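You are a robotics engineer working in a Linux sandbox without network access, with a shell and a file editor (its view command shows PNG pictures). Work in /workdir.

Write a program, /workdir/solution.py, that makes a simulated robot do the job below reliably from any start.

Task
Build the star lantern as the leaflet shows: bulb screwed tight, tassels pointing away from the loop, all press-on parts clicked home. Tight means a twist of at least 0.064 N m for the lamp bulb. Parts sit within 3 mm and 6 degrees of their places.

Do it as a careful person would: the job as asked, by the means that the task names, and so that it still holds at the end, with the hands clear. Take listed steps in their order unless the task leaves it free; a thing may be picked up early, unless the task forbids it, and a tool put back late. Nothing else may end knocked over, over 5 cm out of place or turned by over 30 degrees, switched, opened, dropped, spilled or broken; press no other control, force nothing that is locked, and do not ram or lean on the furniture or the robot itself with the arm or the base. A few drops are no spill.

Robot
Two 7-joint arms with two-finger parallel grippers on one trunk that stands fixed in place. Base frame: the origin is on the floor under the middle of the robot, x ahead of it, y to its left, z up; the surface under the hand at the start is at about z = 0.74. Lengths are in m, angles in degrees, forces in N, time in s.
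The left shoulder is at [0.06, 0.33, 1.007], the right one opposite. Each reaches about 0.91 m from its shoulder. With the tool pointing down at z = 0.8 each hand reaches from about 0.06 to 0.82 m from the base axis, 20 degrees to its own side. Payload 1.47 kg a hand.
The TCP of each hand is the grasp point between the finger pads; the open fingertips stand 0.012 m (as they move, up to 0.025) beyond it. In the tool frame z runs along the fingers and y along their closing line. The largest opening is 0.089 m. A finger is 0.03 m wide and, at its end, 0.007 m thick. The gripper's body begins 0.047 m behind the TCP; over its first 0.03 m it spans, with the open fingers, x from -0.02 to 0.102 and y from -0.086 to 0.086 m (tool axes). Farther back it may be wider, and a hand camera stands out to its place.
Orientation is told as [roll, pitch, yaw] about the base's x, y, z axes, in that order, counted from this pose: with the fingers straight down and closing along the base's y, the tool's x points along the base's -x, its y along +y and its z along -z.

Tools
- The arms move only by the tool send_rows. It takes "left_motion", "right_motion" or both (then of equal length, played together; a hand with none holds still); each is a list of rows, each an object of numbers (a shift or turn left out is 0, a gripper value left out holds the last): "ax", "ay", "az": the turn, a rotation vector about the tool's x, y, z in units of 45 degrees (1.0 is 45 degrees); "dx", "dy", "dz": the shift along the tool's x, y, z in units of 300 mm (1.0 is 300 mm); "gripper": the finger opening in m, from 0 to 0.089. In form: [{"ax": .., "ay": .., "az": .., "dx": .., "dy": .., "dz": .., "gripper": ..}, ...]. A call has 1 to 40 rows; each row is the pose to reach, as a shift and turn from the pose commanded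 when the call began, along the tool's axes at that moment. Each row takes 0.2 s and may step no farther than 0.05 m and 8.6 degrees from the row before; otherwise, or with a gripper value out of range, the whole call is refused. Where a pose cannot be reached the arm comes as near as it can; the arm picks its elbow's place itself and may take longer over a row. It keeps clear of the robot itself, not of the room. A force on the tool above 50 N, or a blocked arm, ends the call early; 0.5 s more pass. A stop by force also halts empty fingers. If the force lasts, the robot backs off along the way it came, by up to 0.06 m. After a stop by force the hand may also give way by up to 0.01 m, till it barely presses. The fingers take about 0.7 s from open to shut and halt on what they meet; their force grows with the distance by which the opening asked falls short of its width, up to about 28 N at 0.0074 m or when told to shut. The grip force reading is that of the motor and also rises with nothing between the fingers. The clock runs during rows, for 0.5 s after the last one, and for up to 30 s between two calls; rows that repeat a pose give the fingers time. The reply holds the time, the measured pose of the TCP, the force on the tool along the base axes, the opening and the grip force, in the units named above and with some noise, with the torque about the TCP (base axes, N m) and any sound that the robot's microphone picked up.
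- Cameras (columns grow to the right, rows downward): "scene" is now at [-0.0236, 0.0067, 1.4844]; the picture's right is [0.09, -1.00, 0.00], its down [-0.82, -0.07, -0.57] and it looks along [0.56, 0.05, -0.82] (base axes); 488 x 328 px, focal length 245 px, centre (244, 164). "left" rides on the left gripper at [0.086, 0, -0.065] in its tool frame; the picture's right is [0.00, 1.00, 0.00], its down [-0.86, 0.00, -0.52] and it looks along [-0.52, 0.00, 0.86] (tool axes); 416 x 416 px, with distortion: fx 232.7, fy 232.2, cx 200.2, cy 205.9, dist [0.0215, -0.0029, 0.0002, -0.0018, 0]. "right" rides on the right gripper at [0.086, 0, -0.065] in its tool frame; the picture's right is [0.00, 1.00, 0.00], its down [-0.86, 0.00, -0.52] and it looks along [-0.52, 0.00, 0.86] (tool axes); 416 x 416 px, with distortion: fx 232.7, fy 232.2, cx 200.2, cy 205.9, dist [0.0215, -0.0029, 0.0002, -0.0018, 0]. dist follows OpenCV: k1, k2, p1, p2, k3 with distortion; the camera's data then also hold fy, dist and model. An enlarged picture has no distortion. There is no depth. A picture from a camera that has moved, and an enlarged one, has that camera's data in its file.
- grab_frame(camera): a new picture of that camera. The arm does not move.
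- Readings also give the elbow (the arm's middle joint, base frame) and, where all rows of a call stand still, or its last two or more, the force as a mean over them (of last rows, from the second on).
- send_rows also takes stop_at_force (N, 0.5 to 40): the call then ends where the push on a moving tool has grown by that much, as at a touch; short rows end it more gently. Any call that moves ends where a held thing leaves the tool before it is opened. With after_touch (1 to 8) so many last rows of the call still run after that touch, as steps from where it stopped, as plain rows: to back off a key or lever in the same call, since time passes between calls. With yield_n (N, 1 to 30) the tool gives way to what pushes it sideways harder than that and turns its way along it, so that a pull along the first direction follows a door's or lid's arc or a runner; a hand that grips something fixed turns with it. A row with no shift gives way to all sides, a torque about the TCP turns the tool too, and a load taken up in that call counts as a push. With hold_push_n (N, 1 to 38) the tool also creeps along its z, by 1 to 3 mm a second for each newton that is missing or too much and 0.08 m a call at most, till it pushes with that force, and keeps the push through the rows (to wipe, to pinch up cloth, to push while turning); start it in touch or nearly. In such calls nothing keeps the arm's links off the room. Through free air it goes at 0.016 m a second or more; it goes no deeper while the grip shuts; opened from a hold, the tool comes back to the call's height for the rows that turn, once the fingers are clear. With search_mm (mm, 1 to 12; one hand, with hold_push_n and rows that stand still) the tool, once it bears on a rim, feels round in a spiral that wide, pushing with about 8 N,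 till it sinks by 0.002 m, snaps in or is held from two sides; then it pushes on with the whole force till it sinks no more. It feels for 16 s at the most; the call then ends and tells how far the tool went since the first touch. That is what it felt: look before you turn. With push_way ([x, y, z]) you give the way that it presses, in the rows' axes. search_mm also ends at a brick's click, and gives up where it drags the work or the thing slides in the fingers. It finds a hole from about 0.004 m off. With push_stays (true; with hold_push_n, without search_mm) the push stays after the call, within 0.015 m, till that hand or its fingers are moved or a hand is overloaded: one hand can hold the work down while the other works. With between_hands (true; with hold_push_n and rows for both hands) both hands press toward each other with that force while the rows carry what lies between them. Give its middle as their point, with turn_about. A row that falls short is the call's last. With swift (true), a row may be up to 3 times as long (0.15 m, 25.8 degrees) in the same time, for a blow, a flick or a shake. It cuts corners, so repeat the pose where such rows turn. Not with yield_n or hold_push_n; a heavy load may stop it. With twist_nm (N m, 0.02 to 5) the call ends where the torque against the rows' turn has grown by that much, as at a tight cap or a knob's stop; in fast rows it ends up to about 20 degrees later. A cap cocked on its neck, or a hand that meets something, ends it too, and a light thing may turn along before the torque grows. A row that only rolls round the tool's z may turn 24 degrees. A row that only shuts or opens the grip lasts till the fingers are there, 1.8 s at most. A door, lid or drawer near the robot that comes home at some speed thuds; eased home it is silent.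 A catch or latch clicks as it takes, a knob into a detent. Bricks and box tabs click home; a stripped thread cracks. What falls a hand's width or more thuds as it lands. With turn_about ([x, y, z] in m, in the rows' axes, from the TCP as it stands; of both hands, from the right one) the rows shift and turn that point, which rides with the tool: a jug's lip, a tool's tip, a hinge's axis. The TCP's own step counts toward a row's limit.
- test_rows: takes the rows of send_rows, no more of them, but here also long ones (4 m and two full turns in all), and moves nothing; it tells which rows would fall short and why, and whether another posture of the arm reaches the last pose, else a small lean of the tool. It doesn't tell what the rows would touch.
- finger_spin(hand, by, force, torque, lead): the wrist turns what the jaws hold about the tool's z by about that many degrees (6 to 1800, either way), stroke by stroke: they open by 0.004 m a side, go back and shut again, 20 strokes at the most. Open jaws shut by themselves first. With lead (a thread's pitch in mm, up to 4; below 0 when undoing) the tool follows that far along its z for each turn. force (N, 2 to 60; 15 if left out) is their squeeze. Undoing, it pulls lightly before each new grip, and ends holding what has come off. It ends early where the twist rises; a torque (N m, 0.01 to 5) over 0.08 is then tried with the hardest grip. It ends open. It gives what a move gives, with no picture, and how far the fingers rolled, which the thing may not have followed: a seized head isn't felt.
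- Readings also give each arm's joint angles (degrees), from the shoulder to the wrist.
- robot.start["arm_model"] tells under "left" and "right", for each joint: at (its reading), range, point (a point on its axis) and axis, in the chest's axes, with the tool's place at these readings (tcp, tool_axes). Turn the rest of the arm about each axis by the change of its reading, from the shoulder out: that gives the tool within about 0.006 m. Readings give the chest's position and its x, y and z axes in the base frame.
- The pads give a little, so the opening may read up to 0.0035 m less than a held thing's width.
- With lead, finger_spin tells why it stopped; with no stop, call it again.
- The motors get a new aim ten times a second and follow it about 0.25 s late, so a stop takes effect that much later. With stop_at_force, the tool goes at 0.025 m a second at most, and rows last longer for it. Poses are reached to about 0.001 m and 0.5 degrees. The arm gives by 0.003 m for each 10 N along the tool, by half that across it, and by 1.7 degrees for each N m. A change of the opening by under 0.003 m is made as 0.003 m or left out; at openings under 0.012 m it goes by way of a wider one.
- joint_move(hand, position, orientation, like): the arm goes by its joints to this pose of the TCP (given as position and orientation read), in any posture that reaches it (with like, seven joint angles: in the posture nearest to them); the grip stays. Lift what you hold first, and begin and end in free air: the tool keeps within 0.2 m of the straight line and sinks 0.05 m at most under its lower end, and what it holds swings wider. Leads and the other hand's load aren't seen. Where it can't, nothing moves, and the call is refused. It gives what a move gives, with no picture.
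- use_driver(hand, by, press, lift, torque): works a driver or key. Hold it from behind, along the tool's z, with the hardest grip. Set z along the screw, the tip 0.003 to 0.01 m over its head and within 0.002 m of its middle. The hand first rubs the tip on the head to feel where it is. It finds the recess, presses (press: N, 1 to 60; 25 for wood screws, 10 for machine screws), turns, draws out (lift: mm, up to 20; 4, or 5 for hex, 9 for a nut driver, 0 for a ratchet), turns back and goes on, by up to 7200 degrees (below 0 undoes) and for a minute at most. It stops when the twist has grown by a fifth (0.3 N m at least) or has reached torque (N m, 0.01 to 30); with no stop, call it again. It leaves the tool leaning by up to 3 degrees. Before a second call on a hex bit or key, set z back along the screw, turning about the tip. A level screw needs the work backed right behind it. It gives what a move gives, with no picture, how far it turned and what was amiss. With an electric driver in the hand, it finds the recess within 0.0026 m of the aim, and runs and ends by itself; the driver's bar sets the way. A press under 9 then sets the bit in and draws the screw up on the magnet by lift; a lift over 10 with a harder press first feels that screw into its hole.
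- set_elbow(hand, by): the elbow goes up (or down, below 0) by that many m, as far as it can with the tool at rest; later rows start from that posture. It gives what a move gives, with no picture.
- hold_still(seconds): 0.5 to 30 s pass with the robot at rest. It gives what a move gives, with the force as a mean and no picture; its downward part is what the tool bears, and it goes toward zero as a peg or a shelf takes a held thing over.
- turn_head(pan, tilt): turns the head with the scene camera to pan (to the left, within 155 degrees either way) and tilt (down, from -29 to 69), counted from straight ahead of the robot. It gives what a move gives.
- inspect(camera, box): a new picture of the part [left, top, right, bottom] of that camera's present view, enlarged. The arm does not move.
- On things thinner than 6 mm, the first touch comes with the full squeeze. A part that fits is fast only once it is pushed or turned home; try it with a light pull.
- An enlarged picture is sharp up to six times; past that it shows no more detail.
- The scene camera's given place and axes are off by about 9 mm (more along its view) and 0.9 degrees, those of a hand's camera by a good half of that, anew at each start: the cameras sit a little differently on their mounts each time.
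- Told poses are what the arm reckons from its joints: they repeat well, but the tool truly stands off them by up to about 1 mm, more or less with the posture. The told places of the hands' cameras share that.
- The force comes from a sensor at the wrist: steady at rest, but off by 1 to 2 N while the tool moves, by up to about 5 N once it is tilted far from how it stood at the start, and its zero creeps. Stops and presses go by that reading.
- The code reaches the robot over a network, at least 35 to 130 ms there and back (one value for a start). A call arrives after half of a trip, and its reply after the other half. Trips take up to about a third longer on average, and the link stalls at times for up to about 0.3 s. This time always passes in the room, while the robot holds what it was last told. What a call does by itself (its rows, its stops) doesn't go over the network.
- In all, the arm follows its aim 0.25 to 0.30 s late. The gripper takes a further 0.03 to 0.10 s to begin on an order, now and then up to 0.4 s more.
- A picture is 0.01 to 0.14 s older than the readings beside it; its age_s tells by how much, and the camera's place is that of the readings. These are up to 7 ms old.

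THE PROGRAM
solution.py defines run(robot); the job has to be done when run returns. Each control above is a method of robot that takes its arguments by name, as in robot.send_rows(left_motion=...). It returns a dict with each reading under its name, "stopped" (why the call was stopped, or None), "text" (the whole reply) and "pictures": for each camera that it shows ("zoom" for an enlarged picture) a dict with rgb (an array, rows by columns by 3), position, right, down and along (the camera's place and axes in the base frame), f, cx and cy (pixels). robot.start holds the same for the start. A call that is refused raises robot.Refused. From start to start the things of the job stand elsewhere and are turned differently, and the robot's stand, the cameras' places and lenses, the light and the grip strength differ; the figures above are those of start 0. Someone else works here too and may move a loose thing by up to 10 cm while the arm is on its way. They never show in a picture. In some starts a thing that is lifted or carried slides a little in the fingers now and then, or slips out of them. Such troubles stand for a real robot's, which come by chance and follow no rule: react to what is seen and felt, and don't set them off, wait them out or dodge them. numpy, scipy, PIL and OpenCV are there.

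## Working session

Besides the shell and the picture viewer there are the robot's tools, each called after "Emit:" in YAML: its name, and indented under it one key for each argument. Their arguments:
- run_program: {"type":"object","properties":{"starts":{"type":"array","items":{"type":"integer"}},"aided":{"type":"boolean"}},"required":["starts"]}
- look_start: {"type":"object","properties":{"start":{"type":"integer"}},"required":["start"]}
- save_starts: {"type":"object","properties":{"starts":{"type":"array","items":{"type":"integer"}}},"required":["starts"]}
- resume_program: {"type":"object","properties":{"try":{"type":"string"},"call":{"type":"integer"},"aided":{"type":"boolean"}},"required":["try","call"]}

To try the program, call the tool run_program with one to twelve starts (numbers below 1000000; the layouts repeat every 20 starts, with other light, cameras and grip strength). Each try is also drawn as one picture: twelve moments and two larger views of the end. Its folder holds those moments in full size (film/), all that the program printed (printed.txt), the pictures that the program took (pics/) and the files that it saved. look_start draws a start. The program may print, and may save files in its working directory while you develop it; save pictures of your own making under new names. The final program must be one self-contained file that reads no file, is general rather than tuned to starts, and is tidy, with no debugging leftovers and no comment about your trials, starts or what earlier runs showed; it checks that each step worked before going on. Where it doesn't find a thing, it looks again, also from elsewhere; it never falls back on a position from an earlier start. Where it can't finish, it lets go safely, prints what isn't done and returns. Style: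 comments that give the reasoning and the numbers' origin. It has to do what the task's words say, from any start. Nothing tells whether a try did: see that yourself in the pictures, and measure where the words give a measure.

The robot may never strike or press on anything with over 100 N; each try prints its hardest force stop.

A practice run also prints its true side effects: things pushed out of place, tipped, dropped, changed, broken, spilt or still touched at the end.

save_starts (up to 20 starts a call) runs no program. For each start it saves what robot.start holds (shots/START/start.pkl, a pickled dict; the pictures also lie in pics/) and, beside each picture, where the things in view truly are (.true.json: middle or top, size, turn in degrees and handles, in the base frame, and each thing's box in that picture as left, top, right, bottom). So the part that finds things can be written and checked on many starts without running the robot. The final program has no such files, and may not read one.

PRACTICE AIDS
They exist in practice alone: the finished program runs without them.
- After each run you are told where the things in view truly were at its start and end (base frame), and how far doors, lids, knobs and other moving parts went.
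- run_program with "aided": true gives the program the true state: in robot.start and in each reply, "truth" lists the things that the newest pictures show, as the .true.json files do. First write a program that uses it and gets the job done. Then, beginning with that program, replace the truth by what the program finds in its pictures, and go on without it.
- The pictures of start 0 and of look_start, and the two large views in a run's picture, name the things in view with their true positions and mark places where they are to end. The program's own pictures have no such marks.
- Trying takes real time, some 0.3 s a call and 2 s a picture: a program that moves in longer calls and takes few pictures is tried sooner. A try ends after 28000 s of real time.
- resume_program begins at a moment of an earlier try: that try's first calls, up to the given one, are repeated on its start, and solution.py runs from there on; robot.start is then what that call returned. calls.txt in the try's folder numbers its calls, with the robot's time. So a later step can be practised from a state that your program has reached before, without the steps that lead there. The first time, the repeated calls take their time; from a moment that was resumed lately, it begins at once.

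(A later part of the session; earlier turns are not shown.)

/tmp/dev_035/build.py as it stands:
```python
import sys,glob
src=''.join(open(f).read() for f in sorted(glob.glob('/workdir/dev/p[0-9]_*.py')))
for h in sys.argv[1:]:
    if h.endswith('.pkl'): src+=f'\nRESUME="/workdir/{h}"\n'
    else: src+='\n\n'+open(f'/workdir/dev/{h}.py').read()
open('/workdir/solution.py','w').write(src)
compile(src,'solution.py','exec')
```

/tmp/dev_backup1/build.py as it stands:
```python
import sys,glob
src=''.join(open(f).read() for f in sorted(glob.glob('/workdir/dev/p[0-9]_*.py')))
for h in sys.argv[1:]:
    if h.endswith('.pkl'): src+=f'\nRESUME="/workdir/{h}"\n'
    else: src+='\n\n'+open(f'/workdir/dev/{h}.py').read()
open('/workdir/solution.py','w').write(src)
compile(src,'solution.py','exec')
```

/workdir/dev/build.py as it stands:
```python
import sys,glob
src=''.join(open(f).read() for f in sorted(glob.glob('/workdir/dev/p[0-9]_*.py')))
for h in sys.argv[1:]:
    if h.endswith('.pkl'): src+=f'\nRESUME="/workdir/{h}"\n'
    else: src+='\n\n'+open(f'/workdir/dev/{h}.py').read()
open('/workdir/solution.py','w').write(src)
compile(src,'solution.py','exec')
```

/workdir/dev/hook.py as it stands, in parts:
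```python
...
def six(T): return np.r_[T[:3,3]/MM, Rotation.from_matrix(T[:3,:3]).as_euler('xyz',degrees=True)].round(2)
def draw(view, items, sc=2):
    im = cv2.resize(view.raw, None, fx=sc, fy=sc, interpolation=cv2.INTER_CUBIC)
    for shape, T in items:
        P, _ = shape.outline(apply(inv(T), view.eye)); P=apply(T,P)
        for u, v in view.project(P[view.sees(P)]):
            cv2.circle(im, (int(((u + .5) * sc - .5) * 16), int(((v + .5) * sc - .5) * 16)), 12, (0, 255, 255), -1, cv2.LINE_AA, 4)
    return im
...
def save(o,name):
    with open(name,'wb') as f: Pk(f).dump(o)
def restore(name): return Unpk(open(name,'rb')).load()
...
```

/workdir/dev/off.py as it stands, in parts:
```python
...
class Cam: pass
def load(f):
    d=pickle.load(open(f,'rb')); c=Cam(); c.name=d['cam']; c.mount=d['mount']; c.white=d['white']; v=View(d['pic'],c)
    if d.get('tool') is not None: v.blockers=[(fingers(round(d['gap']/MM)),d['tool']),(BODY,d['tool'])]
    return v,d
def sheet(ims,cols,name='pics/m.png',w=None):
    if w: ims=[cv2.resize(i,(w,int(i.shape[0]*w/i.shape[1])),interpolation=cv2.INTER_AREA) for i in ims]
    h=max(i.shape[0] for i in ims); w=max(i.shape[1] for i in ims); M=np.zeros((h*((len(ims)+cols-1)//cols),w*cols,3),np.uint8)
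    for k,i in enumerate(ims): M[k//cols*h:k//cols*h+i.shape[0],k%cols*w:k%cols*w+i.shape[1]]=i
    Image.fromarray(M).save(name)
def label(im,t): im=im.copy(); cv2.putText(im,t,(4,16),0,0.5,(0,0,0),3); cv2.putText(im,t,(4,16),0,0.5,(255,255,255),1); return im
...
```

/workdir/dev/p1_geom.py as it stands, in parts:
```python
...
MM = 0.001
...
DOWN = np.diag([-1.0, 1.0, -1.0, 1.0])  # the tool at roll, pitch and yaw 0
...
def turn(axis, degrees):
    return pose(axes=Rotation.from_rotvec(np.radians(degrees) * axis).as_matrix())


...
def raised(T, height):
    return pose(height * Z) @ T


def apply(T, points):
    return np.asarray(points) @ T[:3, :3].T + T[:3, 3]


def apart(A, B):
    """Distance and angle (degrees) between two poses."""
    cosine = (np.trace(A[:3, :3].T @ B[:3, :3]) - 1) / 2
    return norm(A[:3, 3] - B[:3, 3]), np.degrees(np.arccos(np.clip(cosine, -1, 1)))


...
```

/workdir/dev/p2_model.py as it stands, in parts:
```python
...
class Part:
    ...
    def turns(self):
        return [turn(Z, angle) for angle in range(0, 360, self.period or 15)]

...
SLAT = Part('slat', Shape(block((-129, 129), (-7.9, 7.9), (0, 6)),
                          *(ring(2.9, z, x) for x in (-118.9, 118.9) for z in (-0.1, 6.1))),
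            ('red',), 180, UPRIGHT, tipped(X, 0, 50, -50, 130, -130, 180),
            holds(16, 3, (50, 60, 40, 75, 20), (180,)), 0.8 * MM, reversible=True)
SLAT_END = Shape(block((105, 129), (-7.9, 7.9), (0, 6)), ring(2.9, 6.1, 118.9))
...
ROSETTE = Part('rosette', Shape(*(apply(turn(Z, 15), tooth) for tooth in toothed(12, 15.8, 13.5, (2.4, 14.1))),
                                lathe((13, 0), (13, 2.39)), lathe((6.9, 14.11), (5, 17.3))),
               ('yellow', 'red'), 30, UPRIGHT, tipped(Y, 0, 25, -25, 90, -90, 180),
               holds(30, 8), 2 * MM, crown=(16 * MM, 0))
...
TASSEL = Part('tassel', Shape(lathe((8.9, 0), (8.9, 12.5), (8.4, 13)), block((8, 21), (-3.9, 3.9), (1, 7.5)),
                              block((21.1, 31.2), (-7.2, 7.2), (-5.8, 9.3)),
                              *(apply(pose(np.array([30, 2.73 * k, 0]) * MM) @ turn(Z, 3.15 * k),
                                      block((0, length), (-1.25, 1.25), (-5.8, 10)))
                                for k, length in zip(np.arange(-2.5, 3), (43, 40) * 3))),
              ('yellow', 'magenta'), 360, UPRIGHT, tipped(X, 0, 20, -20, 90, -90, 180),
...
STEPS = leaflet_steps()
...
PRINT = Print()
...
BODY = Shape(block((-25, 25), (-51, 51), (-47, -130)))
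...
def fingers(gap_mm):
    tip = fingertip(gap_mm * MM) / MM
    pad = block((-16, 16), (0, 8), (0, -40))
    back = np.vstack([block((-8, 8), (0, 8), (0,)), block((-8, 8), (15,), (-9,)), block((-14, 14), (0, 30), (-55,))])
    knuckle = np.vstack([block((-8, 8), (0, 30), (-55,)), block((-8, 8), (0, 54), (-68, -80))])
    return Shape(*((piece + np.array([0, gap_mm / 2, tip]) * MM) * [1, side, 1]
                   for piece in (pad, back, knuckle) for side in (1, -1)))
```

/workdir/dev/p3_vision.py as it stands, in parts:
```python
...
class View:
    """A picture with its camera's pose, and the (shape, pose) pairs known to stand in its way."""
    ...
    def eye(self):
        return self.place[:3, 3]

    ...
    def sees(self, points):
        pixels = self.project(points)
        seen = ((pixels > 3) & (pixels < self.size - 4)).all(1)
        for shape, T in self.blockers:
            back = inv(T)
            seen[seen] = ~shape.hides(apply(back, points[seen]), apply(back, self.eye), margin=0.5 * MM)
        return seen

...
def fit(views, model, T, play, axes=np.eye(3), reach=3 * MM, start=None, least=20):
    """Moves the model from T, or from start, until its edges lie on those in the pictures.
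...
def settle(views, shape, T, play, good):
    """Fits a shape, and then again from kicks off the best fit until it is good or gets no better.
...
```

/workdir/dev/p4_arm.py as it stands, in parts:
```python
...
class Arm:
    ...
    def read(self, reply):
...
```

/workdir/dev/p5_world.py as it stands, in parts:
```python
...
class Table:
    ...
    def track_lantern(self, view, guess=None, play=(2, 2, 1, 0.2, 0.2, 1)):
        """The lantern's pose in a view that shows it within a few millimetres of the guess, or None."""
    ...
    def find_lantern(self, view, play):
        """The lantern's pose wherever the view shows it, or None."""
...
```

View /workdir/runs/040_start11/film.png

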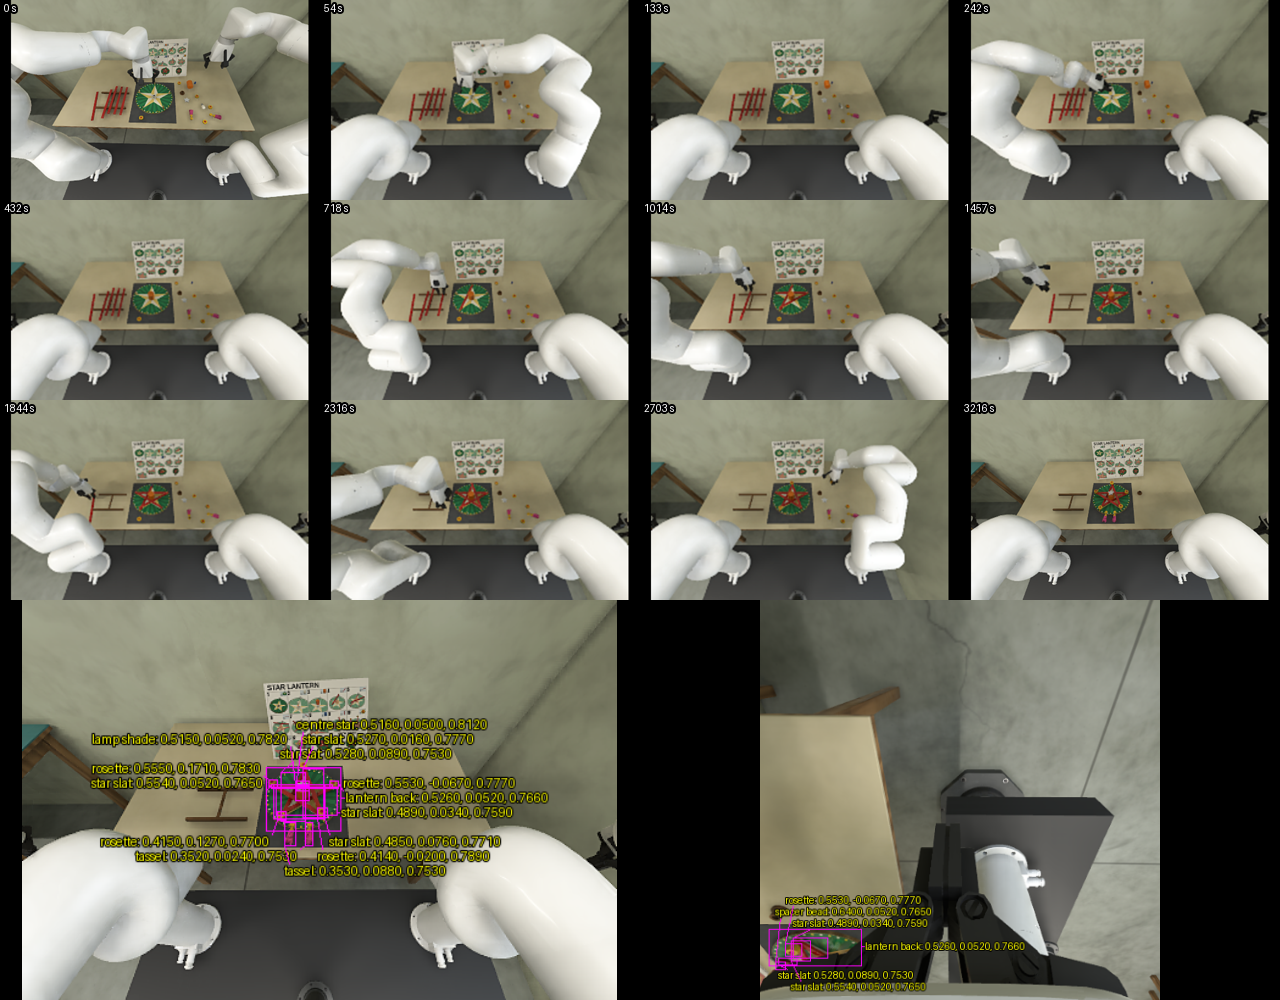

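```bash
cd /workdir && cat dev/cap.py; echo "CAP=420" > dev/cap.py; python dev/build.py hook cap
```

```text
CAP=90
```

Emit:
run_program:
  starts: [11]
  aided: true

```text
start 11: the program ran to its end; ended at 766 s after 422 calls; force stops 1, the hardest at 50 N; side effects: none; picture: runs/041_start11/film.png
truly, at the start (base frame, m): lantern back middle [0.529, 0.05, 0.766], turned -90.0 degrees; star slat middle [0.479, 0.277, 0.757], turned 0.0 degrees; star slat middle [0.483, 0.321, 0.757], turned 0.0 degrees; star slat middle [0.487, 0.365, 0.757], turned 0.0 degrees; star slat middle [0.451, 0.399, 0.757], turned 1.0 degrees; star slat middle [0.437, 0.493, 0.743], turned 11.0 degrees; spacer bead middle [0.678, -0.294, 0.749], turned -106.0 degrees; rosette middle [0.532, -0.287, 0.748], turned -172.0 degrees; rosette middle [0.672, -0.158, 0.748], turned -84.0 degrees; rosette middle [0.316, -0.306, 0.748], turned 139.0 degrees; rosette middle [0.334, 0.13, 0.75], turned 65.0 degrees; rosette middle [0.436, -0.369, 0.748], turned 177.0 degrees; lamp bulb middle [0.441, -0.316, 0.752], turned 12.0 degrees; lamp shade middle [0.64, -0.242, 0.764], turned -178.0 degrees; centre star middle [0.495, -0.206, 0.747], turned -169.0 degrees; tassel middle [0.368, -0.221, 0.749], turned 84.0 degrees
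truly, at the end (base frame, m): lantern back middle [0.527, 0.051, 0.766], turned -90.0 degrees; star slat middle [0.528, 0.088, 0.753], turned -18.0 degrees; star slat middle [0.486, 0.028, 0.759], turned -54.0 degrees; star slat middle [0.555, 0.051, 0.765], turned -90.0 degrees; star slat middle [0.486, 0.074, 0.771], turned -126.0 degrees; star slat middle [0.529, 0.015, 0.777], turned 18.0 degrees; spacer bead middle [0.641, 0.051, 0.765], turned -133.0 degrees; rosette middle [0.555, -0.068, 0.777], turned -150.0 degrees; rosette middle [0.415, 0.125, 0.77], turned -31.0 degrees; rosette middle [0.555, 0.17, 0.783], turned 30.0 degrees; rosette middle [0.641, 0.051, 0.789], turned -60.0 degrees; rosette middle [0.415, -0.022, 0.789], turned -120.0 degrees; lamp shade middle [0.516, 0.051, 0.782], turned -89.0 degrees; centre star middle [0.495, -0.206, 0.747], turned -169.0 degrees; tassel middle [0.368, -0.221, 0.749], turned 84.0 degrees; tassel middle [0.363, -0.388, 0.749], turned -15.0 degrees
slat 1: the fingers missed the slat
slat 2: the slat slipped out of the fingers
EXC
```

```bash
cd /workdir && python dev/build.py && python dev/sum.py 041_start11 | cut -c1-300 | grep -v "^  "; sed -n 1,3p runs/041_start11/log.txt | cut -c1-900; grep -n "50 N\|force" runs/041_start11/calls.log | grep -v " 4 stopped\| 3 stopped" | cut -c1-300 | head; diff <(cut -d' ' -f1,4 runs/040_start11/calls.txt | head -60) <(cut -d' ' -f1,4 runs/041_start11/calls.txt | head -60) | head
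```

```text
## 041_start11
 G16
42 bulb: L(ln64,t30) h.92 v8.0 ok.75/.79z4.4 ok.75/.74z0.1
75 shade: R(ln64,t25) close0.51/2 h.93 v3.8 b16 ok.90/.89z0.2 v5.6 *snap b42
118 slat 1: L(ln0,t0) !!the fingers missed the slat take
130 slat 1: hunt(479 270 752 -0 0 -3 0.67) hunt(478 270 753 -0 0 -3 0.70) L(ln0,t1) h.79 v41.5 h.79 v3.4 ok.56/.60
166 slat 2: L(ln0,t0) !!the slat slipped out of the fingers read
177 slat 2: hunt(457 12 750 -1 0 -51 0.81) L(ln0,t1) h.87 ok.67/.80
201 slat 3: L(ln0,t1) v2.4 h.86~2mm/3 ok.58/.65
219 slat 4: L(ln0,t2) h.78 ok.57/.70
238 bead: R(ln16,t16) close0.17/2 hunt(678 -295 740 1 -0 -170 0.88) R(ln16,t15) h.84 v2.6 ok.91/.90z0.5
274 slat 5: L(ln0,t2) v0.8 h.79 v1.9 ok.68/.64
298 rosette 1: L(ln-8,t9) h.77 v3.8 *snap b16 ok.89/.89z0.8
319 rosette 2: R(ln8,t8) h.75 v3.5 *snap b16 ok.95/.95z1.3
347 rosette 3: R(ln0,t1) h.79 v3.2 *snap b16 ok.91/.91z1.1
368 rosette 4: R(ln-24,t23) h.69 v3.9 *snap b16 ok.89/.88z0.4
393 rosette 5: R(ln8,t8) h.79 v4.3 *snap b16 ok.91/.92z1.4
SystemError: cap

415 star: R(ln0,t1)
FINAL bulb:[0,0,0] shade:[0,0,1] slat 1:[0,0,0]y0 slat 2:[1,0,0]y0t180 slat 3:[0,0,0]y0 slat 4:[1,0,0]y0 bead:[0,0,0] slat 5:[1,1,0]y0 rosette 1:[0,0,-1]y0 rosette 2:[0,1,-2]y-1 rosette 3:[0,0,-1]y0 rosette 4:[0,0,-1]y0 rosette 5:[0,0,-1]y0 star:[-21,-257,-63]y-7 tassel 1:[16,-302,-5]y174 tassel 2:[
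end real 882
[42 58s] gathered [('slat', [487.0, 364.0, 757.0]), ('slat', [484.0, 320.0, 756.0]), ('slat', [480.0, 277.0, 756.0]), ('slat', [452.0, 398.0, 757.0]), ('slat', [434.0, 486.0, 751.0]), ('tassel', [372.0, -223.0, 750.0]), ('tassel', [361.0, -393.0, 750.0]), ('rosette', [335.0, 129.0, 749.0]), ('rosette', [673.0, -159.0, 749.0]), ('rosette', [532.0, -289.0, 748.0]), ('rosette', [315.0, -308.0, 749.0]), ('rosette', [436.0, -371.0, 748.0]), ('shade', [644.0, -243.0, 765.0]), ('bead', [678.0, -296.0, 750.0]), ('star', [495.0, -205.0, 748.0]), ('bulb', [434.0, -319.0, 754.0])] missing []
[42 58s] prepared [518.64  48.68 749.75   0.     0.    -0.03] [array([ -2.59,   6.19, -12.53,   0.33,  -0.08,  -0.53]), array([ 2.81,  3.1 , -3.68, -0.03, -0.27, -0.27])]
[42 58s] ===== bulb real 85
92:129 293.1 send_rows left [529.6 280.  783.8] [5.8, 0.3, -179.9] F[0.2, -0.3, 0.6] T[0.04, 0.11, -0.01] gap 0.0  stopped in row 1 (left hand): the force on the tool passed its limit at 50 N (the readings are from after the stop); the commanded pose is now the measured one ''  
51,54c51,54
< 51 joint_move
< 52 joint_move
< 53 joint_move
< 54 inspect
---
> 51 send_rows
> 52 send_rows
> 53 send_rows
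> 54 joint_move
```

```bash
cd /workdir && ls runs/040_start11/pics | head -50 | tr '\n' ' '; cat runs/040_start11/pics/$(ls runs/040_start11/pics | grep json | sed -n 10p); echo; awk '$1>=118 && $1<=131' runs/041_start11/calls.log | cut -c1-150; grep -A12 "===== slat 1" runs/041_start11/log.txt | head -40 | cut -c1-200
```

```text
000_left.json 000_left.png 000_right.json 000_right.png 000_scene.json 000_scene.png 001_zoom.json 001_zoom.png 002_zoom.json 002_zoom.png 003_zoom.json 003_zoom.png 008_zoom.json 008_zoom.png 009_zoom.json 009_zoom.png 010_zoom.json 010_zoom.png 014_zoom.json 014_zoom.png 016_zoom.json 016_zoom.png 019_zoom.json 019_zoom.png 021_zoom.json 021_zoom.png 024_zoom.json 024_zoom.png 026_zoom.json 026_zoom.png 029_zoom.json 029_zoom.png 034_zoom.json 034_zoom.png 036_zoom.json 036_zoom.png 039_zoom.json 039_zoom.png 041_zoom.json 041_zoom.png 044_zoom.json 044_zoom.png 047_zoom.json 047_zoom.png 048_zoom.json 048_zoom.png 049_zoom.json 049_zoom.png 050_zoom.json 050_zoom.png {"position": [0.4014, -0.0024, 0.9666], "right": [-0.4969, 0.8678, -0.0015], "down": [0.7448, 0.4274, 0.5125], "along": [0.4454, 0.2536, -0.8586], "f": 235.7, "cx": 199.3, "cy": 206.0, "age_s": 0.101}
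118 263.6 send_rows right [516.5  48.6 913.3] [0.1, 0.2, -89.8] F[-0.1, 0.5, -0.2] T[-0.08, -0.02, 0.01] gap 0.0157   ''  
119 266.6 joint_move right [ 491.5 -455.4  998.7] [0.5, 0.1, -179.8] F[0.0, 0.5, 0.0] T[-0.08, -0.01, 0.01] gap 0.0157   ''  
120 269.4 joint_move right [ 150.4 -610.1  999.6] [-0.2, -0.2, 90.0] F[0.0, 0.4, -0.3] T[-0.06, -0.02, 0.01] gap 0.0157   ''  
121 270.4 send_rows left [ 150.3  611.  1000.6] [-0.2, 0.0, -89.9] F[-0.3, 0.0, 0.1] T[-0.01, -0.04, 0.01] gap 0.0275   ''  
122 272.7 joint_move left [530.4 326.5 887.9] [-0.3, -0.5, -179.7] F[-0.2, -0.2, -0.1] T[0.03, -0.02, -0.01] gap 0.0275   ''  
124 274.0 send_rows left [530.1 276.9 878.2] [-0.2, -0.4, 180.0] F[-0.2, -0.1, -0.1] T[0.0, -0.02, 0.0] gap 0.0275   ''  
125 275.4 send_rows left [530.7 276.6 805. ] [-0.2, -0.4, 180.0] F[0.1, 0.0, 0.4] T[0.01, 0.01, 0.01] gap 0.0275   ''  
127 289.6 send_rows left [528.4 279.4 795.1] [5.3, 0.3, -179.9] F[0.0, -0.1, 0.1] T[0.01, 0.0, 0.0] gap 0.0275   ''  
128 292.0 send_rows left [528.8 279.8 781.8] [5.3, 0.4, -179.9] F[-0.2, -0.2, 0.2] T[0.02, -0.03, 0.01] gap 0.0275 4  ''  
129 293.1 send_rows left [529.6 280.  783.8] [5.8, 0.3, -179.9] F[0.2, -0.3, 0.6] T[0.04, 0.11, -0.01] gap 0.0  stopped in row 1 (left hand): the forc
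130 294.2 send_rows left [529.5 280.  783.7] [5.8, 0.3, -179.9] F[0.2, -0.6, 0.1] T[0.09, 0.03, 0.0] gap 0.0281   ''  
131 295.8 send_rows left [529.3 280.5 859.3] [5.8, 0.4, -179.9] F[-0.2, -0.5, 0.2] T[0.08, -0.02, 0.0] gap 0.0281   ''  
[118 264s] ===== slat 1 real 320
[118 264s] plan slat 1 left  cost 0.7 at [ 480.  277.  753.   -0.   -0. -180.] grip [-50.   0.  26.   0.   0.  -0.] tilt 0 cpu 0.1
[128 292s]   lower True short by [0.71 0.34 0.54] F [-0.2 -0.2  0.2]
[130 294s] TROUBLE the fingers missed the slat take 0.73 0.67 0.70
[130 294s] ===== slat 1 real 357
[138 306s] hunt slat [478. 277. 758.] 3 views -> [479. 270. 752.  -0.   0.  -3.]  best 0.67 cpu 12.8
[144 331s] hunt slat [479. 270. 755.] 3 views -> [478. 270. 753.  -0.   0.  -3.]  best 0.70 cpu 3.6
[144 331s] plan slat 1 left  cost 1.6 at [478. 270. 753.  -0.   0.  -3.] grip [ 75.   0.  26.   0.   0. 180.] tilt 1 cpu 0.2
[152 347s]   lower True short by [0.23 0.13 0.26] F [-0.3 -0.4  0.1]
[156 352s] held 0.79/0.78 n=33 change [-0.36  0.22  0.18  0.11  0.26  0.17] gap 0.016
[156 352s] lantern 0.90 change [-0.77  0.58  0.56 -0.09 -0.03  0.02]
[158 356s]   lower False short by [ 0.83 -0.35 41.46] F [-0.3  0.3  1.1]
[161 358s] held 0.79/0.78 n=33 change [ 0.06 -0.48  0.04  0.01  0.06  0.05] gap 0.016
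[161 358s] lantern 0.91 change [-0.13  1.13 -0.08  0.15  0.03  0.16]
[163 367s]   lower False short by [-0.43  0.01  3.37] F [ 0.6 -0.3  0.8]
[166 369s] lantern 0.82 change [-0.14  0.02  0.04  0.07 -0.06 -0.03]
[166 369s] check slat 1 0.56 0.60 [-0.  0.  0. -0.  0. -0.]
```

```bash
cd /workdir && ls runs/041_start11/*.pkl | sed 's/.*\///' | head -40 | tr '\n' ' '; cat > dev/t13.py <<'EOF'
exec(open('/workdir/dev/off.py').read())
ims=[]
for f in sys.argv[1:]:
    if f.endswith('.png'): ims.append(label(np.array(Image.open(f).convert('RGB')),f[-16:])); continue
    v,items=restore(f); ims.append(label(draw(v,items,1),f.split('/')[-1]))
sheet(ims,3)
EOF
ls runs/041_start11/pics | grep png | sed -n 42,62p | tr '\n' ' '
```

```text
c085.pkl c246.pkl h138.pkl h144.pkl h184.pkl h254.pkl job042.pkl job075.pkl job118.pkl job130.pkl job166.pkl job177.pkl job201.pkl job219.pkl job238.pkl job274.pkl job298.pkl job319.pkl job347.pkl job368.pkl job393.pkl job415.pkl v058_held.pkl v064_check.pkl v075_check.pkl v094_held.pkl v105_check.pkl v130_trouble.pkl v156_held.pkl v161_held.pkl v166_check.pkl v177_trouble.pkl v196_held.pkl v201_check.pkl v214_held.pkl v219_check.pkl v233_held.pkl v238_check.pkl v268_held.pkl v274_check.pkl 163_zoom.png 166_zoom.png 168_zoom.png 170_zoom.png 173_zoom.png 177_zoom.png 183_zoom.png 188_zoom.png 194_zoom.png 197_zoom.png 201_zoom.png 209_zoom.png 211_zoom.png 214_zoom.png 217_zoom.png 220_zoom.png 226_zoom.png 232_zoom.png 235_zoom.png 238_zoom.png 246_zoom.png 
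```

```bash
cd /workdir && R=runs/041_start11; python dev/t13.py $R/v130_trouble.pkl $R/v156_held.pkl $R/v166_check.pkl $R/v219_check.pkl $R/v233_held.pkl $R/v238_check.pkl
```

```text
(no output)
```

View /workdir/pics/m.png

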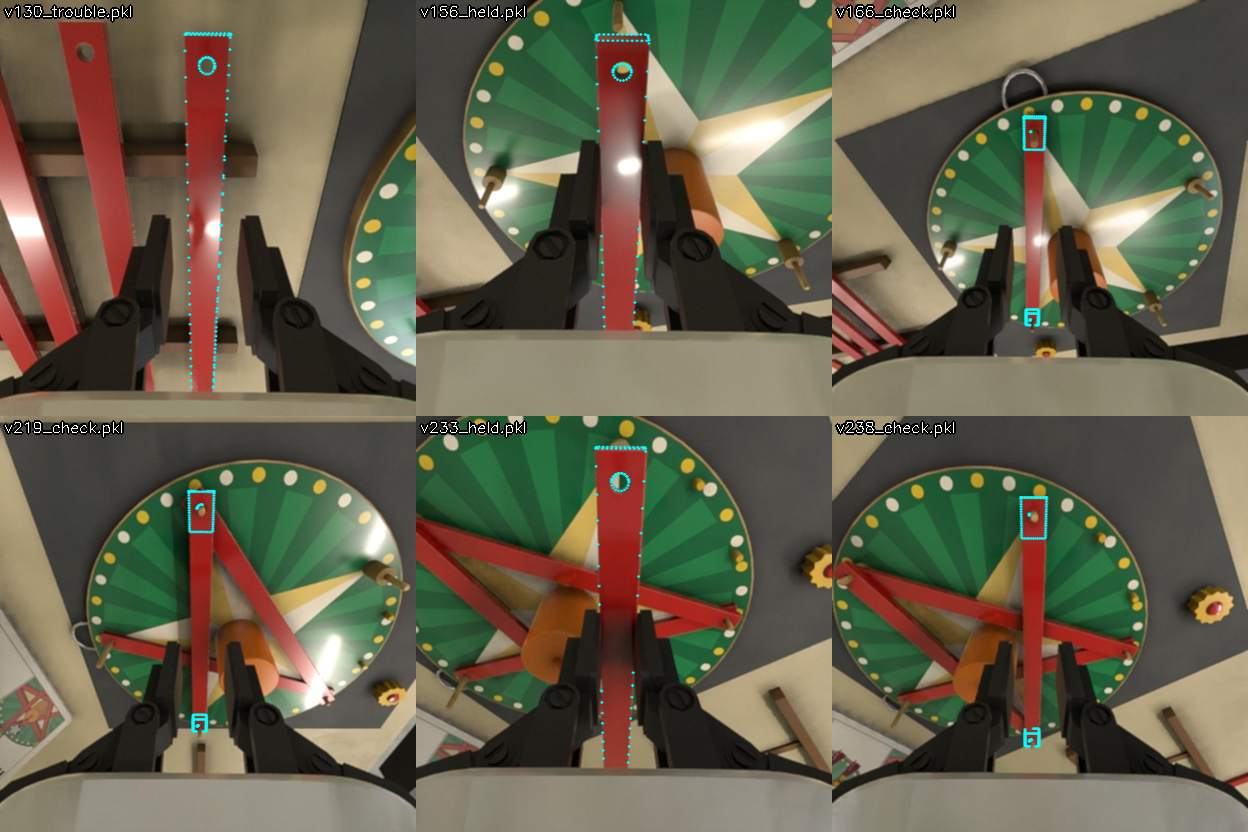

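```bash
cd /workdir && cat > dev/t14.py <<'EOF'
exec(open('/workdir/dev/off.py').read())
import json,os
def pic(run,n,cam):
    d=json.load(open(f'runs/{run}/pics/{n:03d}_zoom.json')); d['rgb']=np.array(Image.open(f'runs/{run}/pics/{n:03d}_zoom.png').convert('RGB'))
    return View(d,cam)
def numbers(run): return sorted(int(os.path.basename(f).split('_')[0]) for f in glob.glob(f'runs/{run}/pics/*_zoom.json'))
if __name__=='__main__':
  job=restore('runs/041_start11/job042.pkl'); t=job.table; L=t.lantern
  for run in ('040_start11','041_start11'):
    ns=[n for n in numbers(run) if 10<n<50]
    for n in ns:
        c=Cam(); c.mount=np.eye(4); c.white=np.full(3,200.); v=pic(run,n,c)
        if v.size[0]!=416: continue
        T=t.find_lantern(v,(4,4,8,1,1,2))
        sc=None if T is None else fit([v],PRINT,T,(1,1,1,.2,.2,.2),reach=1*MM)[1]
        print(run,n,v.focal,(v.eye/MM).round(),None if T is None else six(T),sc)
EOF
python dev/t14.py
```

```text
040_start11 14 235.7 [401.  -2. 967.] None None
040_start11 16 235.7 [ 517.   57. 1003.] [514.54  45.52 736.39   0.22   0.25  -0.36] 0.835511139394534
040_start11 19 235.7 [634.  -5. 965.] None None
040_start11 21 235.7 [ 522.   64. 1003.] [522.71  49.5  736.44  -0.4    0.21  -0.37] 0.8295422286915144
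040_start11 24 235.7 [518. 197. 965.] [520.52  48.58 739.76   0.43  -0.07  -0.18] 0.8400223365129115
040_start11 26 235.7 [ 423. -100.  924.] None None
040_start11 29 235.7 [611. 225. 923.] [518.19  45.54 740.74   0.04  -0.06  -0.07] 0.8663121230924338
040_start11 34 235.7 [543. -85. 972.] [520.28  48.24 744.75  -0.29   0.49  -0.11] 0.9558639923782105
040_start11 36 235.7 [ 525.   47. 1010.] [521.4   49.02 746.06  -0.44   0.14  -0.25] 0.8902017106883485
040_start11 39 235.7 [623. 137. 972.] [518.56  50.17 745.1   -0.41  -0.16  -0.14] 0.9333338939512417
040_start11 41 235.7 [ 518.   56. 1010.] [516.13  50.88 745.68  -0.11  -0.11  -0.29] 0.8927435608384711
040_start11 44 235.7 [392.  98. 972.] [517.62  47.27 744.54   0.2    0.02  -0.06] 0.9569325213518738
041_start11 14 235.7 [400.  -4. 965.] None None
041_start11 16 235.7 [ 518.   58. 1003.] [514.55  45.05 736.2    0.1    0.2   -0.32] 0.8337331377787858
041_start11 19 235.7 [633.  -5. 966.] None None
041_start11 21 235.7 [ 522.   65. 1002.] [522.45  49.52 736.09  -0.36   0.19  -0.37] 0.8318726684012459
041_start11 24 235.7 [518. 198. 966.] [520.76  46.55 736.51  -0.26  -0.4   -0.21] 0.8500035096481542
041_start11 27 235.7 [423. -99. 922.] [515.97  51.52 742.35  -0.26   0.96   0.24] 0.5397454198026029
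041_start11 29 235.7 [612. 225. 923.] [517.3   44.   739.15  -0.3   -0.2   -0.16] 0.8681689699388264
041_start11 34 235.7 [540. -84. 972.] [520.77  48.03 744.87  -0.24   0.44  -0.15] 0.9580549769235115
041_start11 37 235.7 [ 524.   48. 1011.] [521.75  49.12 745.9   -0.41   0.14  -0.28] 0.8916485730742579
041_start11 39 235.7 [623. 135. 973.] [518.6   50.23 745.23  -0.38  -0.21  -0.15] 0.9359706845141995
041_start11 42 235.7 [ 518.   55. 1011.] [516.37  51.55 745.83  -0.04  -0.14  -0.27] 0.8934545045794202
041_start11 44 235.7 [391.  96. 972.] [517.19  47.73 744.7    0.23   0.03  -0.11] 0.9568577299593984
```

```bash
cd /workdir && cat > dev/t15.py <<'EOF'
# contact sheet of a plain run's pictures: RUN from to [step] [cols] [width]
exec(open('/workdir/dev/off.py').read())
import os
run,a,b=sys.argv[1],int(sys.argv[2]),int(sys.argv[3]); k,cols,w=(list(map(int,sys.argv[4:]))+[1,6,208][len(sys.argv)-4:])
fs=sorted(glob.glob(f'runs/{run}/pics/*_zoom.png'),key=lambda f:int(os.path.basename(f).split('_')[0]))
fs=[f for f in fs if a<=int(os.path.basename(f).split('_')[0])<=b][::k]
sheet([label(cv2.resize(np.array(Image.open(f).convert('RGB')),(w,w),interpolation=cv2.INTER_AREA),os.path.basename(f).split('_')[0]) for f in fs],cols)
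print(len(fs))
EOF
awk '$2>680 && $2<1020 && $4=="inspect"{printf "%s ",$1}' runs/040_start11/calls.txt; python dev/t15.py 040_start11 300 440 1 7 180
```

```text
276 279 282 284 287 295 300 305 310 315 320 323 326 332 337 340 343 351 353 355 357 359 361 364 367 375 377 379 381 383 385 388 391 38
```

View /workdir/pics/m.png

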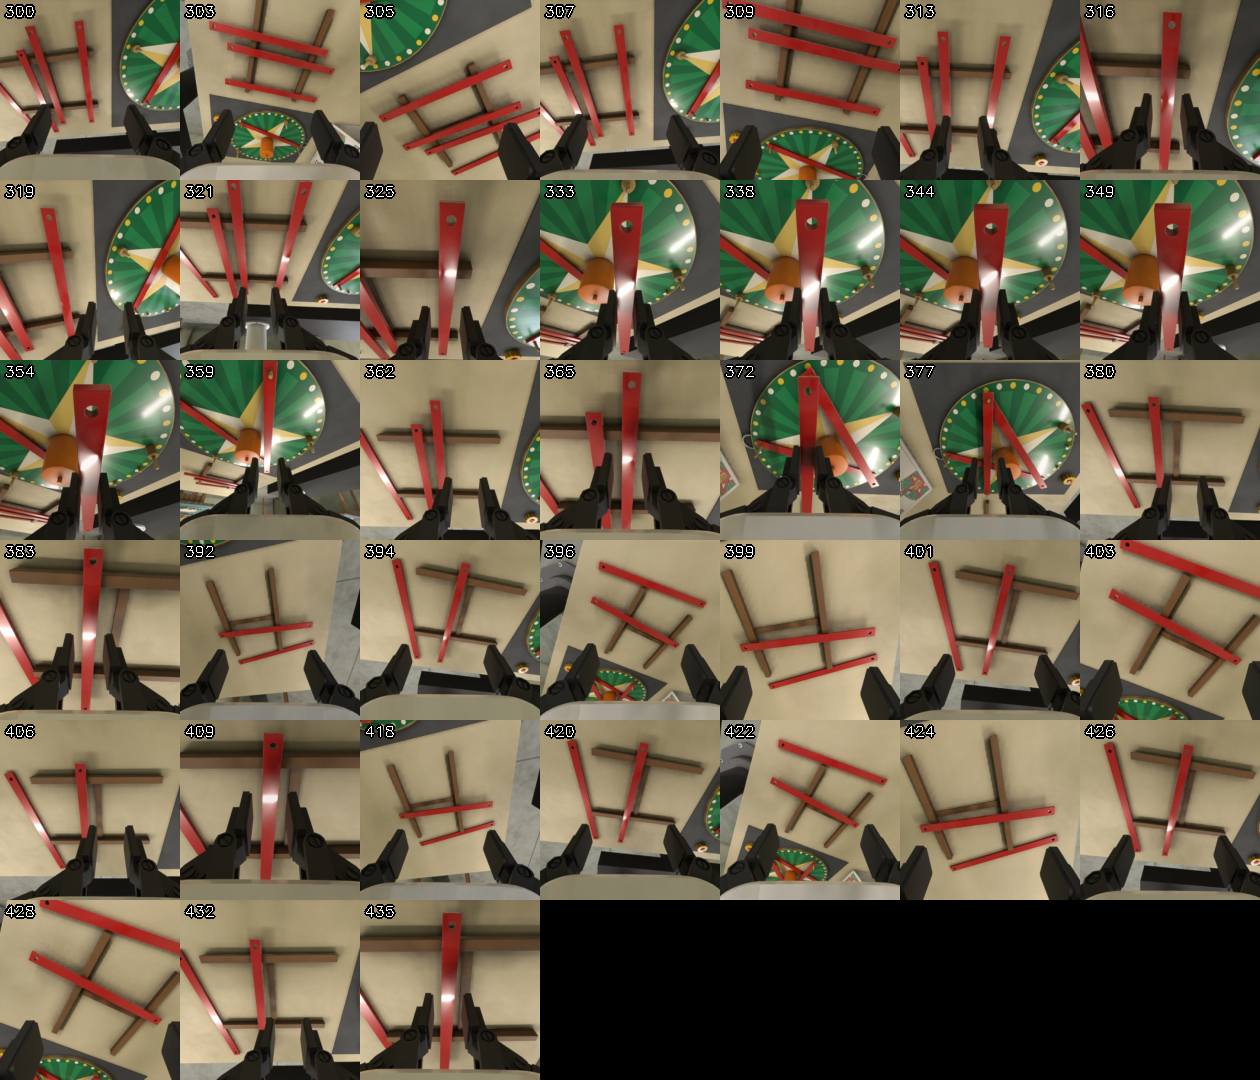

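```bash
cd /workdir && P=runs/040_start11/pics; python dev/t13.py $P/354_zoom.png $P/359_zoom.png $P/377_zoom.png; cp pics/m.png /tmp/a.png; ls $P | grep png | sort -n | tail -14 | tr '\n' ' '; python dev/t15.py 040_start11 1000 1600 1 9 140; cp pics/m.png pics/m2.png; cp /tmp/a.png pics/m.png
```

```text
1230_zoom.png 1233_zoom.png 1236_zoom.png 1251_zoom.png 1253_zoom.png 1255_zoom.png 1257_zoom.png 1259_zoom.png 1261_zoom.png 1265_zoom.png 1268_zoom.png 1274_zoom.png 1275_zoom.png 1284_zoom.png 67
```

View /workdir/pics/m.png

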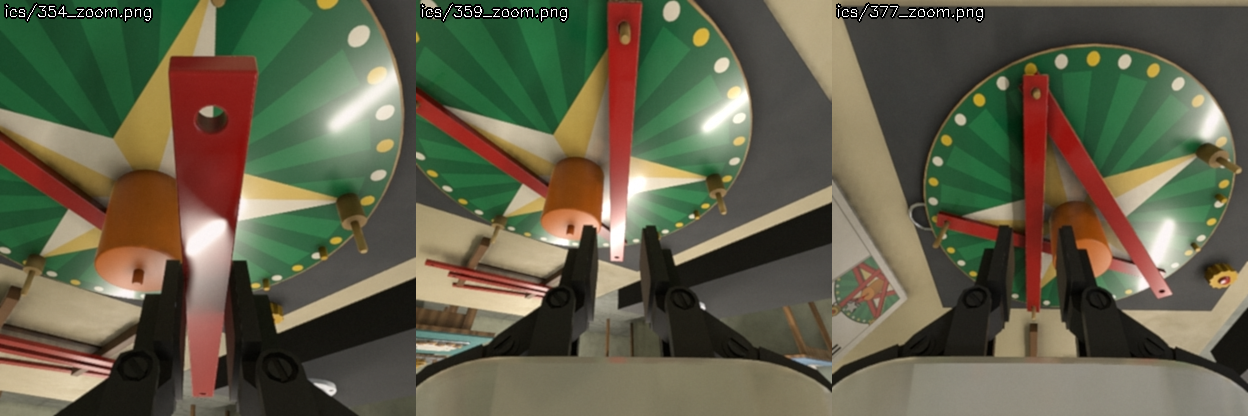

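```bash
cd /workdir && python dev/t15.py 040_start11 1090 1290 1 8 156
```

```text
47
```

View /workdir/pics/m.png

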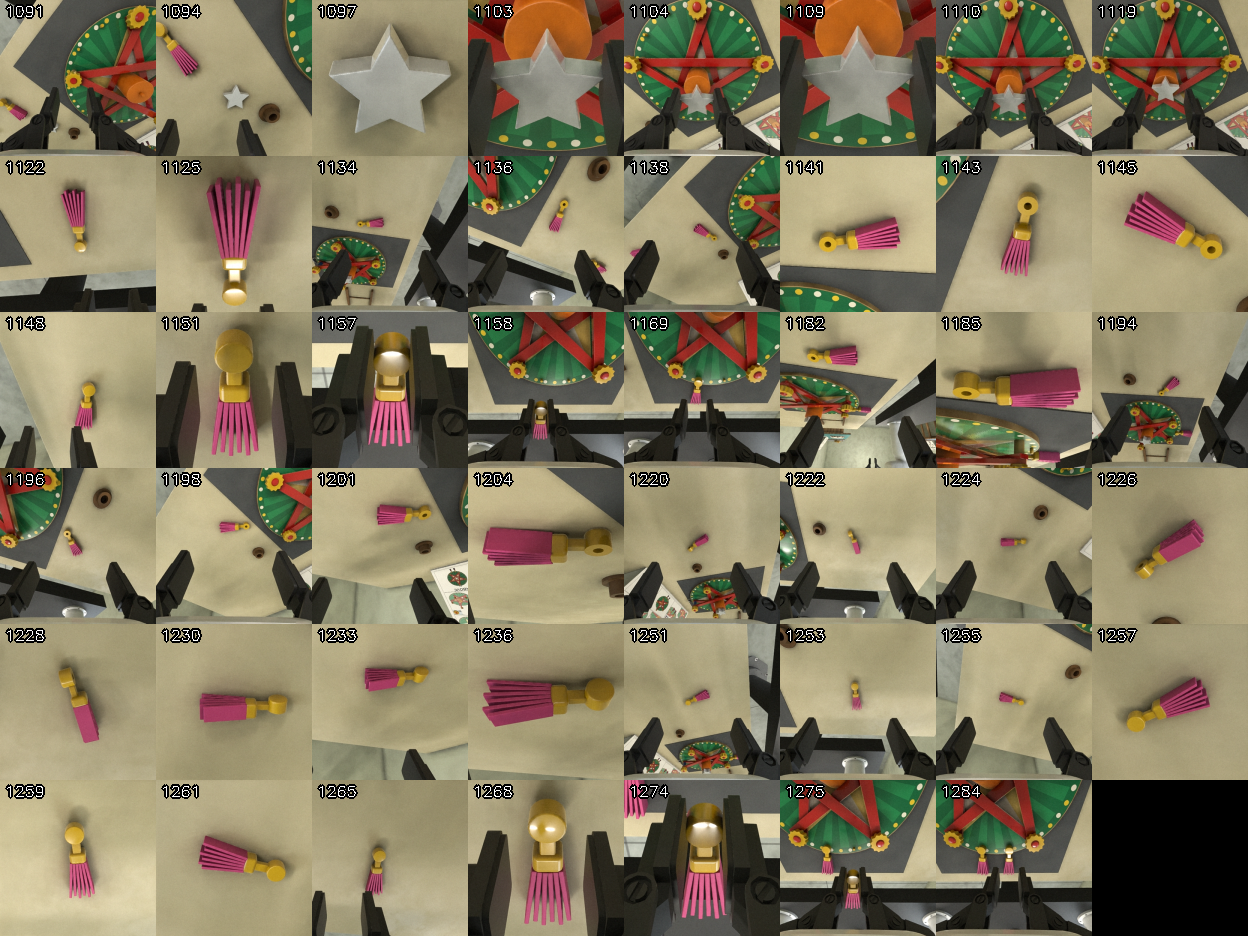

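```bash
cd /workdir && python - <<'EOF'
from PIL import Image
P='/workdir/runs/040_start11/pics/'
M=Image.new('RGB',(1248,416))
for k,n in enumerate((1169,1275,1284)):
    M.paste(Image.open(P+f'{n}_zoom.png').crop((100,120,310,330)).resize((416,416),Image.BICUBIC),(416*k,0))
M.save('/workdir/pics/m.png')
EOF
tail -130 runs/040_start11/calls.txt | awk '{printf "%s:%s ",$1,substr($4,1,4)}' | cut -c1-1500
```

```text
1103:send 1104:send 1105:send 1106:send 1107:insp 1108:send 1109:join 1110:send 1111:send 1112:send 1113:send 1114:send 1115:send 1116:send 1117:send 1118:send 1119:join 1120:insp 1121:send 1122:send 1123:insp 1124:send 1125:send 1126:send 1127:send 1128:send 1129:join 1130:send 1131:join 1132:insp 1133:join 1134:insp 1135:join 1136:insp 1137:send 1138:join 1139:insp 1140:send 1141:send 1142:insp 1143:send 1144:send 1145:send 1146:send 1147:send 1148:join 1149:join 1150:join 1151:send 1152:send 1153:send 1154:send 1155:send 1156:join 1157:insp 1158:join 1159:insp 1160:join 1161:insp 1162:join 1163:insp 1164:join 1165:insp 1166:join 1167:insp 1168:send 1169:join 1170:insp 1171:send 1172:send 1173:insp 1174:send 1175:send 1176:send 1177:send 1178:send 1179:join 1180:join 1181:join 1182:send 1183:send 1184:send 1185:send 1186:send 1187:join 1188:insp 1189:join 1190:insp 1191:join 1192:insp 1193:join 1194:insp 1195:join 1196:insp 1197:join 1198:insp 1199:send 1200:join 1201:insp 1202:send 1203:send 1204:insp 1205:send 1206:send 1207:send 1208:send 1209:join 1210:insp 1211:insp 1212:send 1213:send 1214:send 1215:send 1216:send 1217:send 1218:send 1219:send 1220:insp 1221:send 1222:join 1223:send 1224:send 1225:send 1226:send 1227:send 1228:send 1229:send 1230:send 1231:join 1232:join 
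```

View /workdir/pics/m.png

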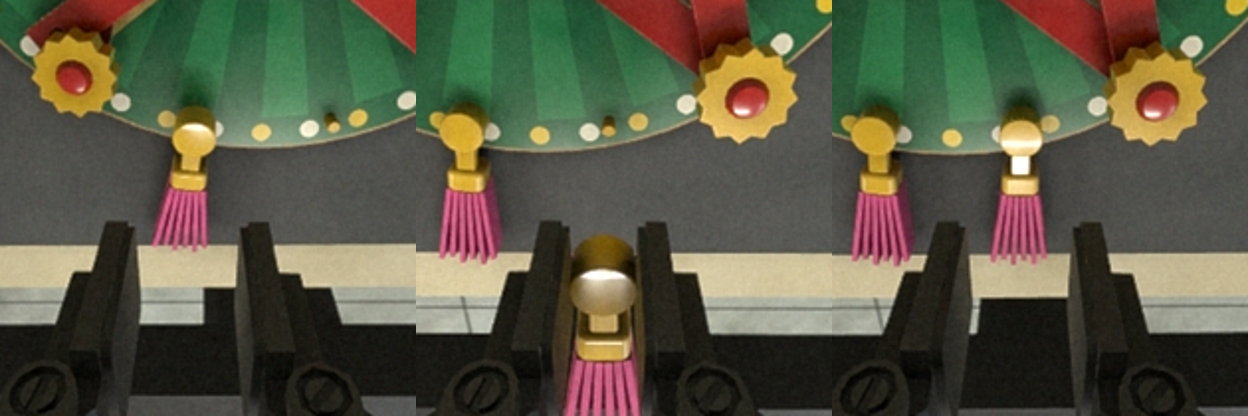

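```bash
cd /workdir && cat > dev/t16.py <<'EOF'
exec(open('/workdir/dev/off.py').read())
import re
src=open('dev/t14.py').read(); exec(src[src.index('import json'):src.index("if __name__")])
job=restore('runs/041_start11/job415.pkl'); t=job.table
for n,arm in ((1169,job.left),(1169,job.right)):
    v=pic('040_start11',n,arm.camera); T=t.find_lantern(v,(3,3,3,.5,.5,2))
    if T is None: continue
    print(arm.name,six(T)); seat=T@STEPS[-2].seat
    for a in range(-12,13,3):
        U,s=fit([v],TASSEL.shape,raised(seat,1*MM)@turn(Z,a),(0.4,0.4,2,1,1,3)); print(a,six(inv(seat)@U),round(s,2))
pos=[];neg=[]
for f in sorted(glob.glob('runs/039*/h*.pkl'))[::2]+sorted(glob.glob('runs/041*/h*.pkl'))+sorted(glob.glob('runs/037*/h*.pkl'))[::2]:
    t,part,views,spot,reach,seat,r=restore(f)
    sl=[s for s in t.fitted if s.part is SLAT]
    if not sl or any(s.part is ROSETTE for s in t.fitted): continue
    for v in views:
        L=t.track_lantern(v)
        if L is None: continue
        seat=L@sl[-1].seat; e=apply(inv(seat),v.eye)
        if abs(e[1])/e[2]<.35: continue
        for spin in SLAT.turns():
            if v.sees(apply(seat@spin,SLAT_END.cloud)).mean()<.4: continue
            v.blockers=[b for b in v.blockers if not(b[0] is SLAT.shape and apart(b[1],seat)[0]<.01)]
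            g=lambda T:fit([v],SLAT_END,T,(0.5,0.5,1,.2,.2,.2),reach=1.5*MM)[1]
            pos.append(g(seat@spin)); neg.append(max(g(raised(seat@spin,-h*MM)) for h in (9,15)))
print(np.sort(pos).round(2)); print(np.sort(neg).round(2))
EOF
python dev/t16.py
```

```text
right [516.12  50.66 749.48   0.01   0.18  -0.36]
-12 [  0.18   0.19   3.71   1.77   0.88 -11.34] 0.69
-9 [ 0.23  0.36  4.09  1.19  0.95 -9.37] 0.71
-6 [ 0.16  0.32  1.78  0.93  0.27 -7.28] 0.76
-3 [ 0.09 -0.07  1.61  0.34  0.43 -5.08] 0.67
0 [ 0.13  0.13  3.93  0.14  0.93 -1.12] 0.61
3 [ 0.18  0.12  3.86 -0.1   0.95  3.02] 0.57
6 [ 0.13  0.14  4.04 -0.05  1.03  5.27] 0.52
9 [0.13 0.04 4.19 0.17 0.96 9.19] 0.47
12 [ 0.04  0.09  4.7   0.    0.65 11.48] 0.44
[0.64 0.74 0.83]
[0.   0.41 0.71]
```

```bash
cd /workdir && cat > dev/t16.py <<'EOF'
exec(open('/workdir/dev/off.py').read())
src=open('dev/t14.py').read(); exec(src[src.index('import json'):src.index("if __name__")])
job=restore('runs/041_start11/job415.pkl'); t=job.table; arm=job.right
ims=[]
for a,b,step in ((1157,1158,STEPS[-2]),(1274,1275,STEPS[-1])):
    v,w=(pic('040_start11',n,arm.camera) for n in (a,b)); tool=v.told@inv(arm.lens)
    v.blockers=[(fingers(17),tool),(BODY,tool)]
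    L=t.find_lantern(w,(3,3,3,.5,.5,2)); seat=L@step.seat
    G=raised(seat,85*MM); print('tool',six(inv(seat)@tool@DOWN))
    res=[]
    for k in range(-12,13,4):
        U,s=settle([v],TASSEL.shape,G@turn(Z,k),(3,)*6,.7); print(k,six(inv(seat)@U),round(s,2)); res.append((s,k,U))
    ims+=[draw(v,[(TASSEL.shape,max(res)[2])],1),draw(v,[(TASSEL.shape,G)],1)]
sheet(ims,4)
EOF
python dev/t16.py
```

```text
tool [ -1.14  -1.05 112.38   0.57  -0.33   0.31]
-12 [ 4.44 -0.99 80.34  4.13  0.63 -5.3 ] 0.74
-8 [ 4.4  -1.97 80.04 -1.25 -0.15 -5.3 ] 0.75
-4 [ 4.14 -0.56 80.56  0.86 -0.06 -2.11] 0.86
0 [ 4.34  0.49 80.36  0.96 -0.16  1.08] 0.71
4 [ 3.64  1.5  81.58  0.81  0.43  4.26] 0.72
8 [ 4.47  2.61 81.05  1.15  1.84  7.36] 0.67
12 [ 3.84  0.73 81.84 -3.64  1.2   4.23] 0.71
tool [ -1.34  -1.02 112.7   -0.14  -0.17   0.71]
-12 [ 3.96 -2.86 82.64  0.85 -0.62 -6.03] 0.73
-8 [ 3.19 -3.16 83.33 -1.31 -0.56 -6.1 ] 0.73
-4 [ 4.09 -2.28 82.64 -1.88 -0.04 -2.88] 0.69
0 [ 3.64 -1.07 82.62 -1.36 -0.76  0.24] 0.85
4 [ 3.78  0.39 82.74  1.22 -0.16  3.46] 0.76
8 [ 2.45  1.31 83.57  0.51 -0.55  6.64] 0.74
12 [ 0.71  2.68 87.38 -3.68  6.12 12.46] 0.57
```

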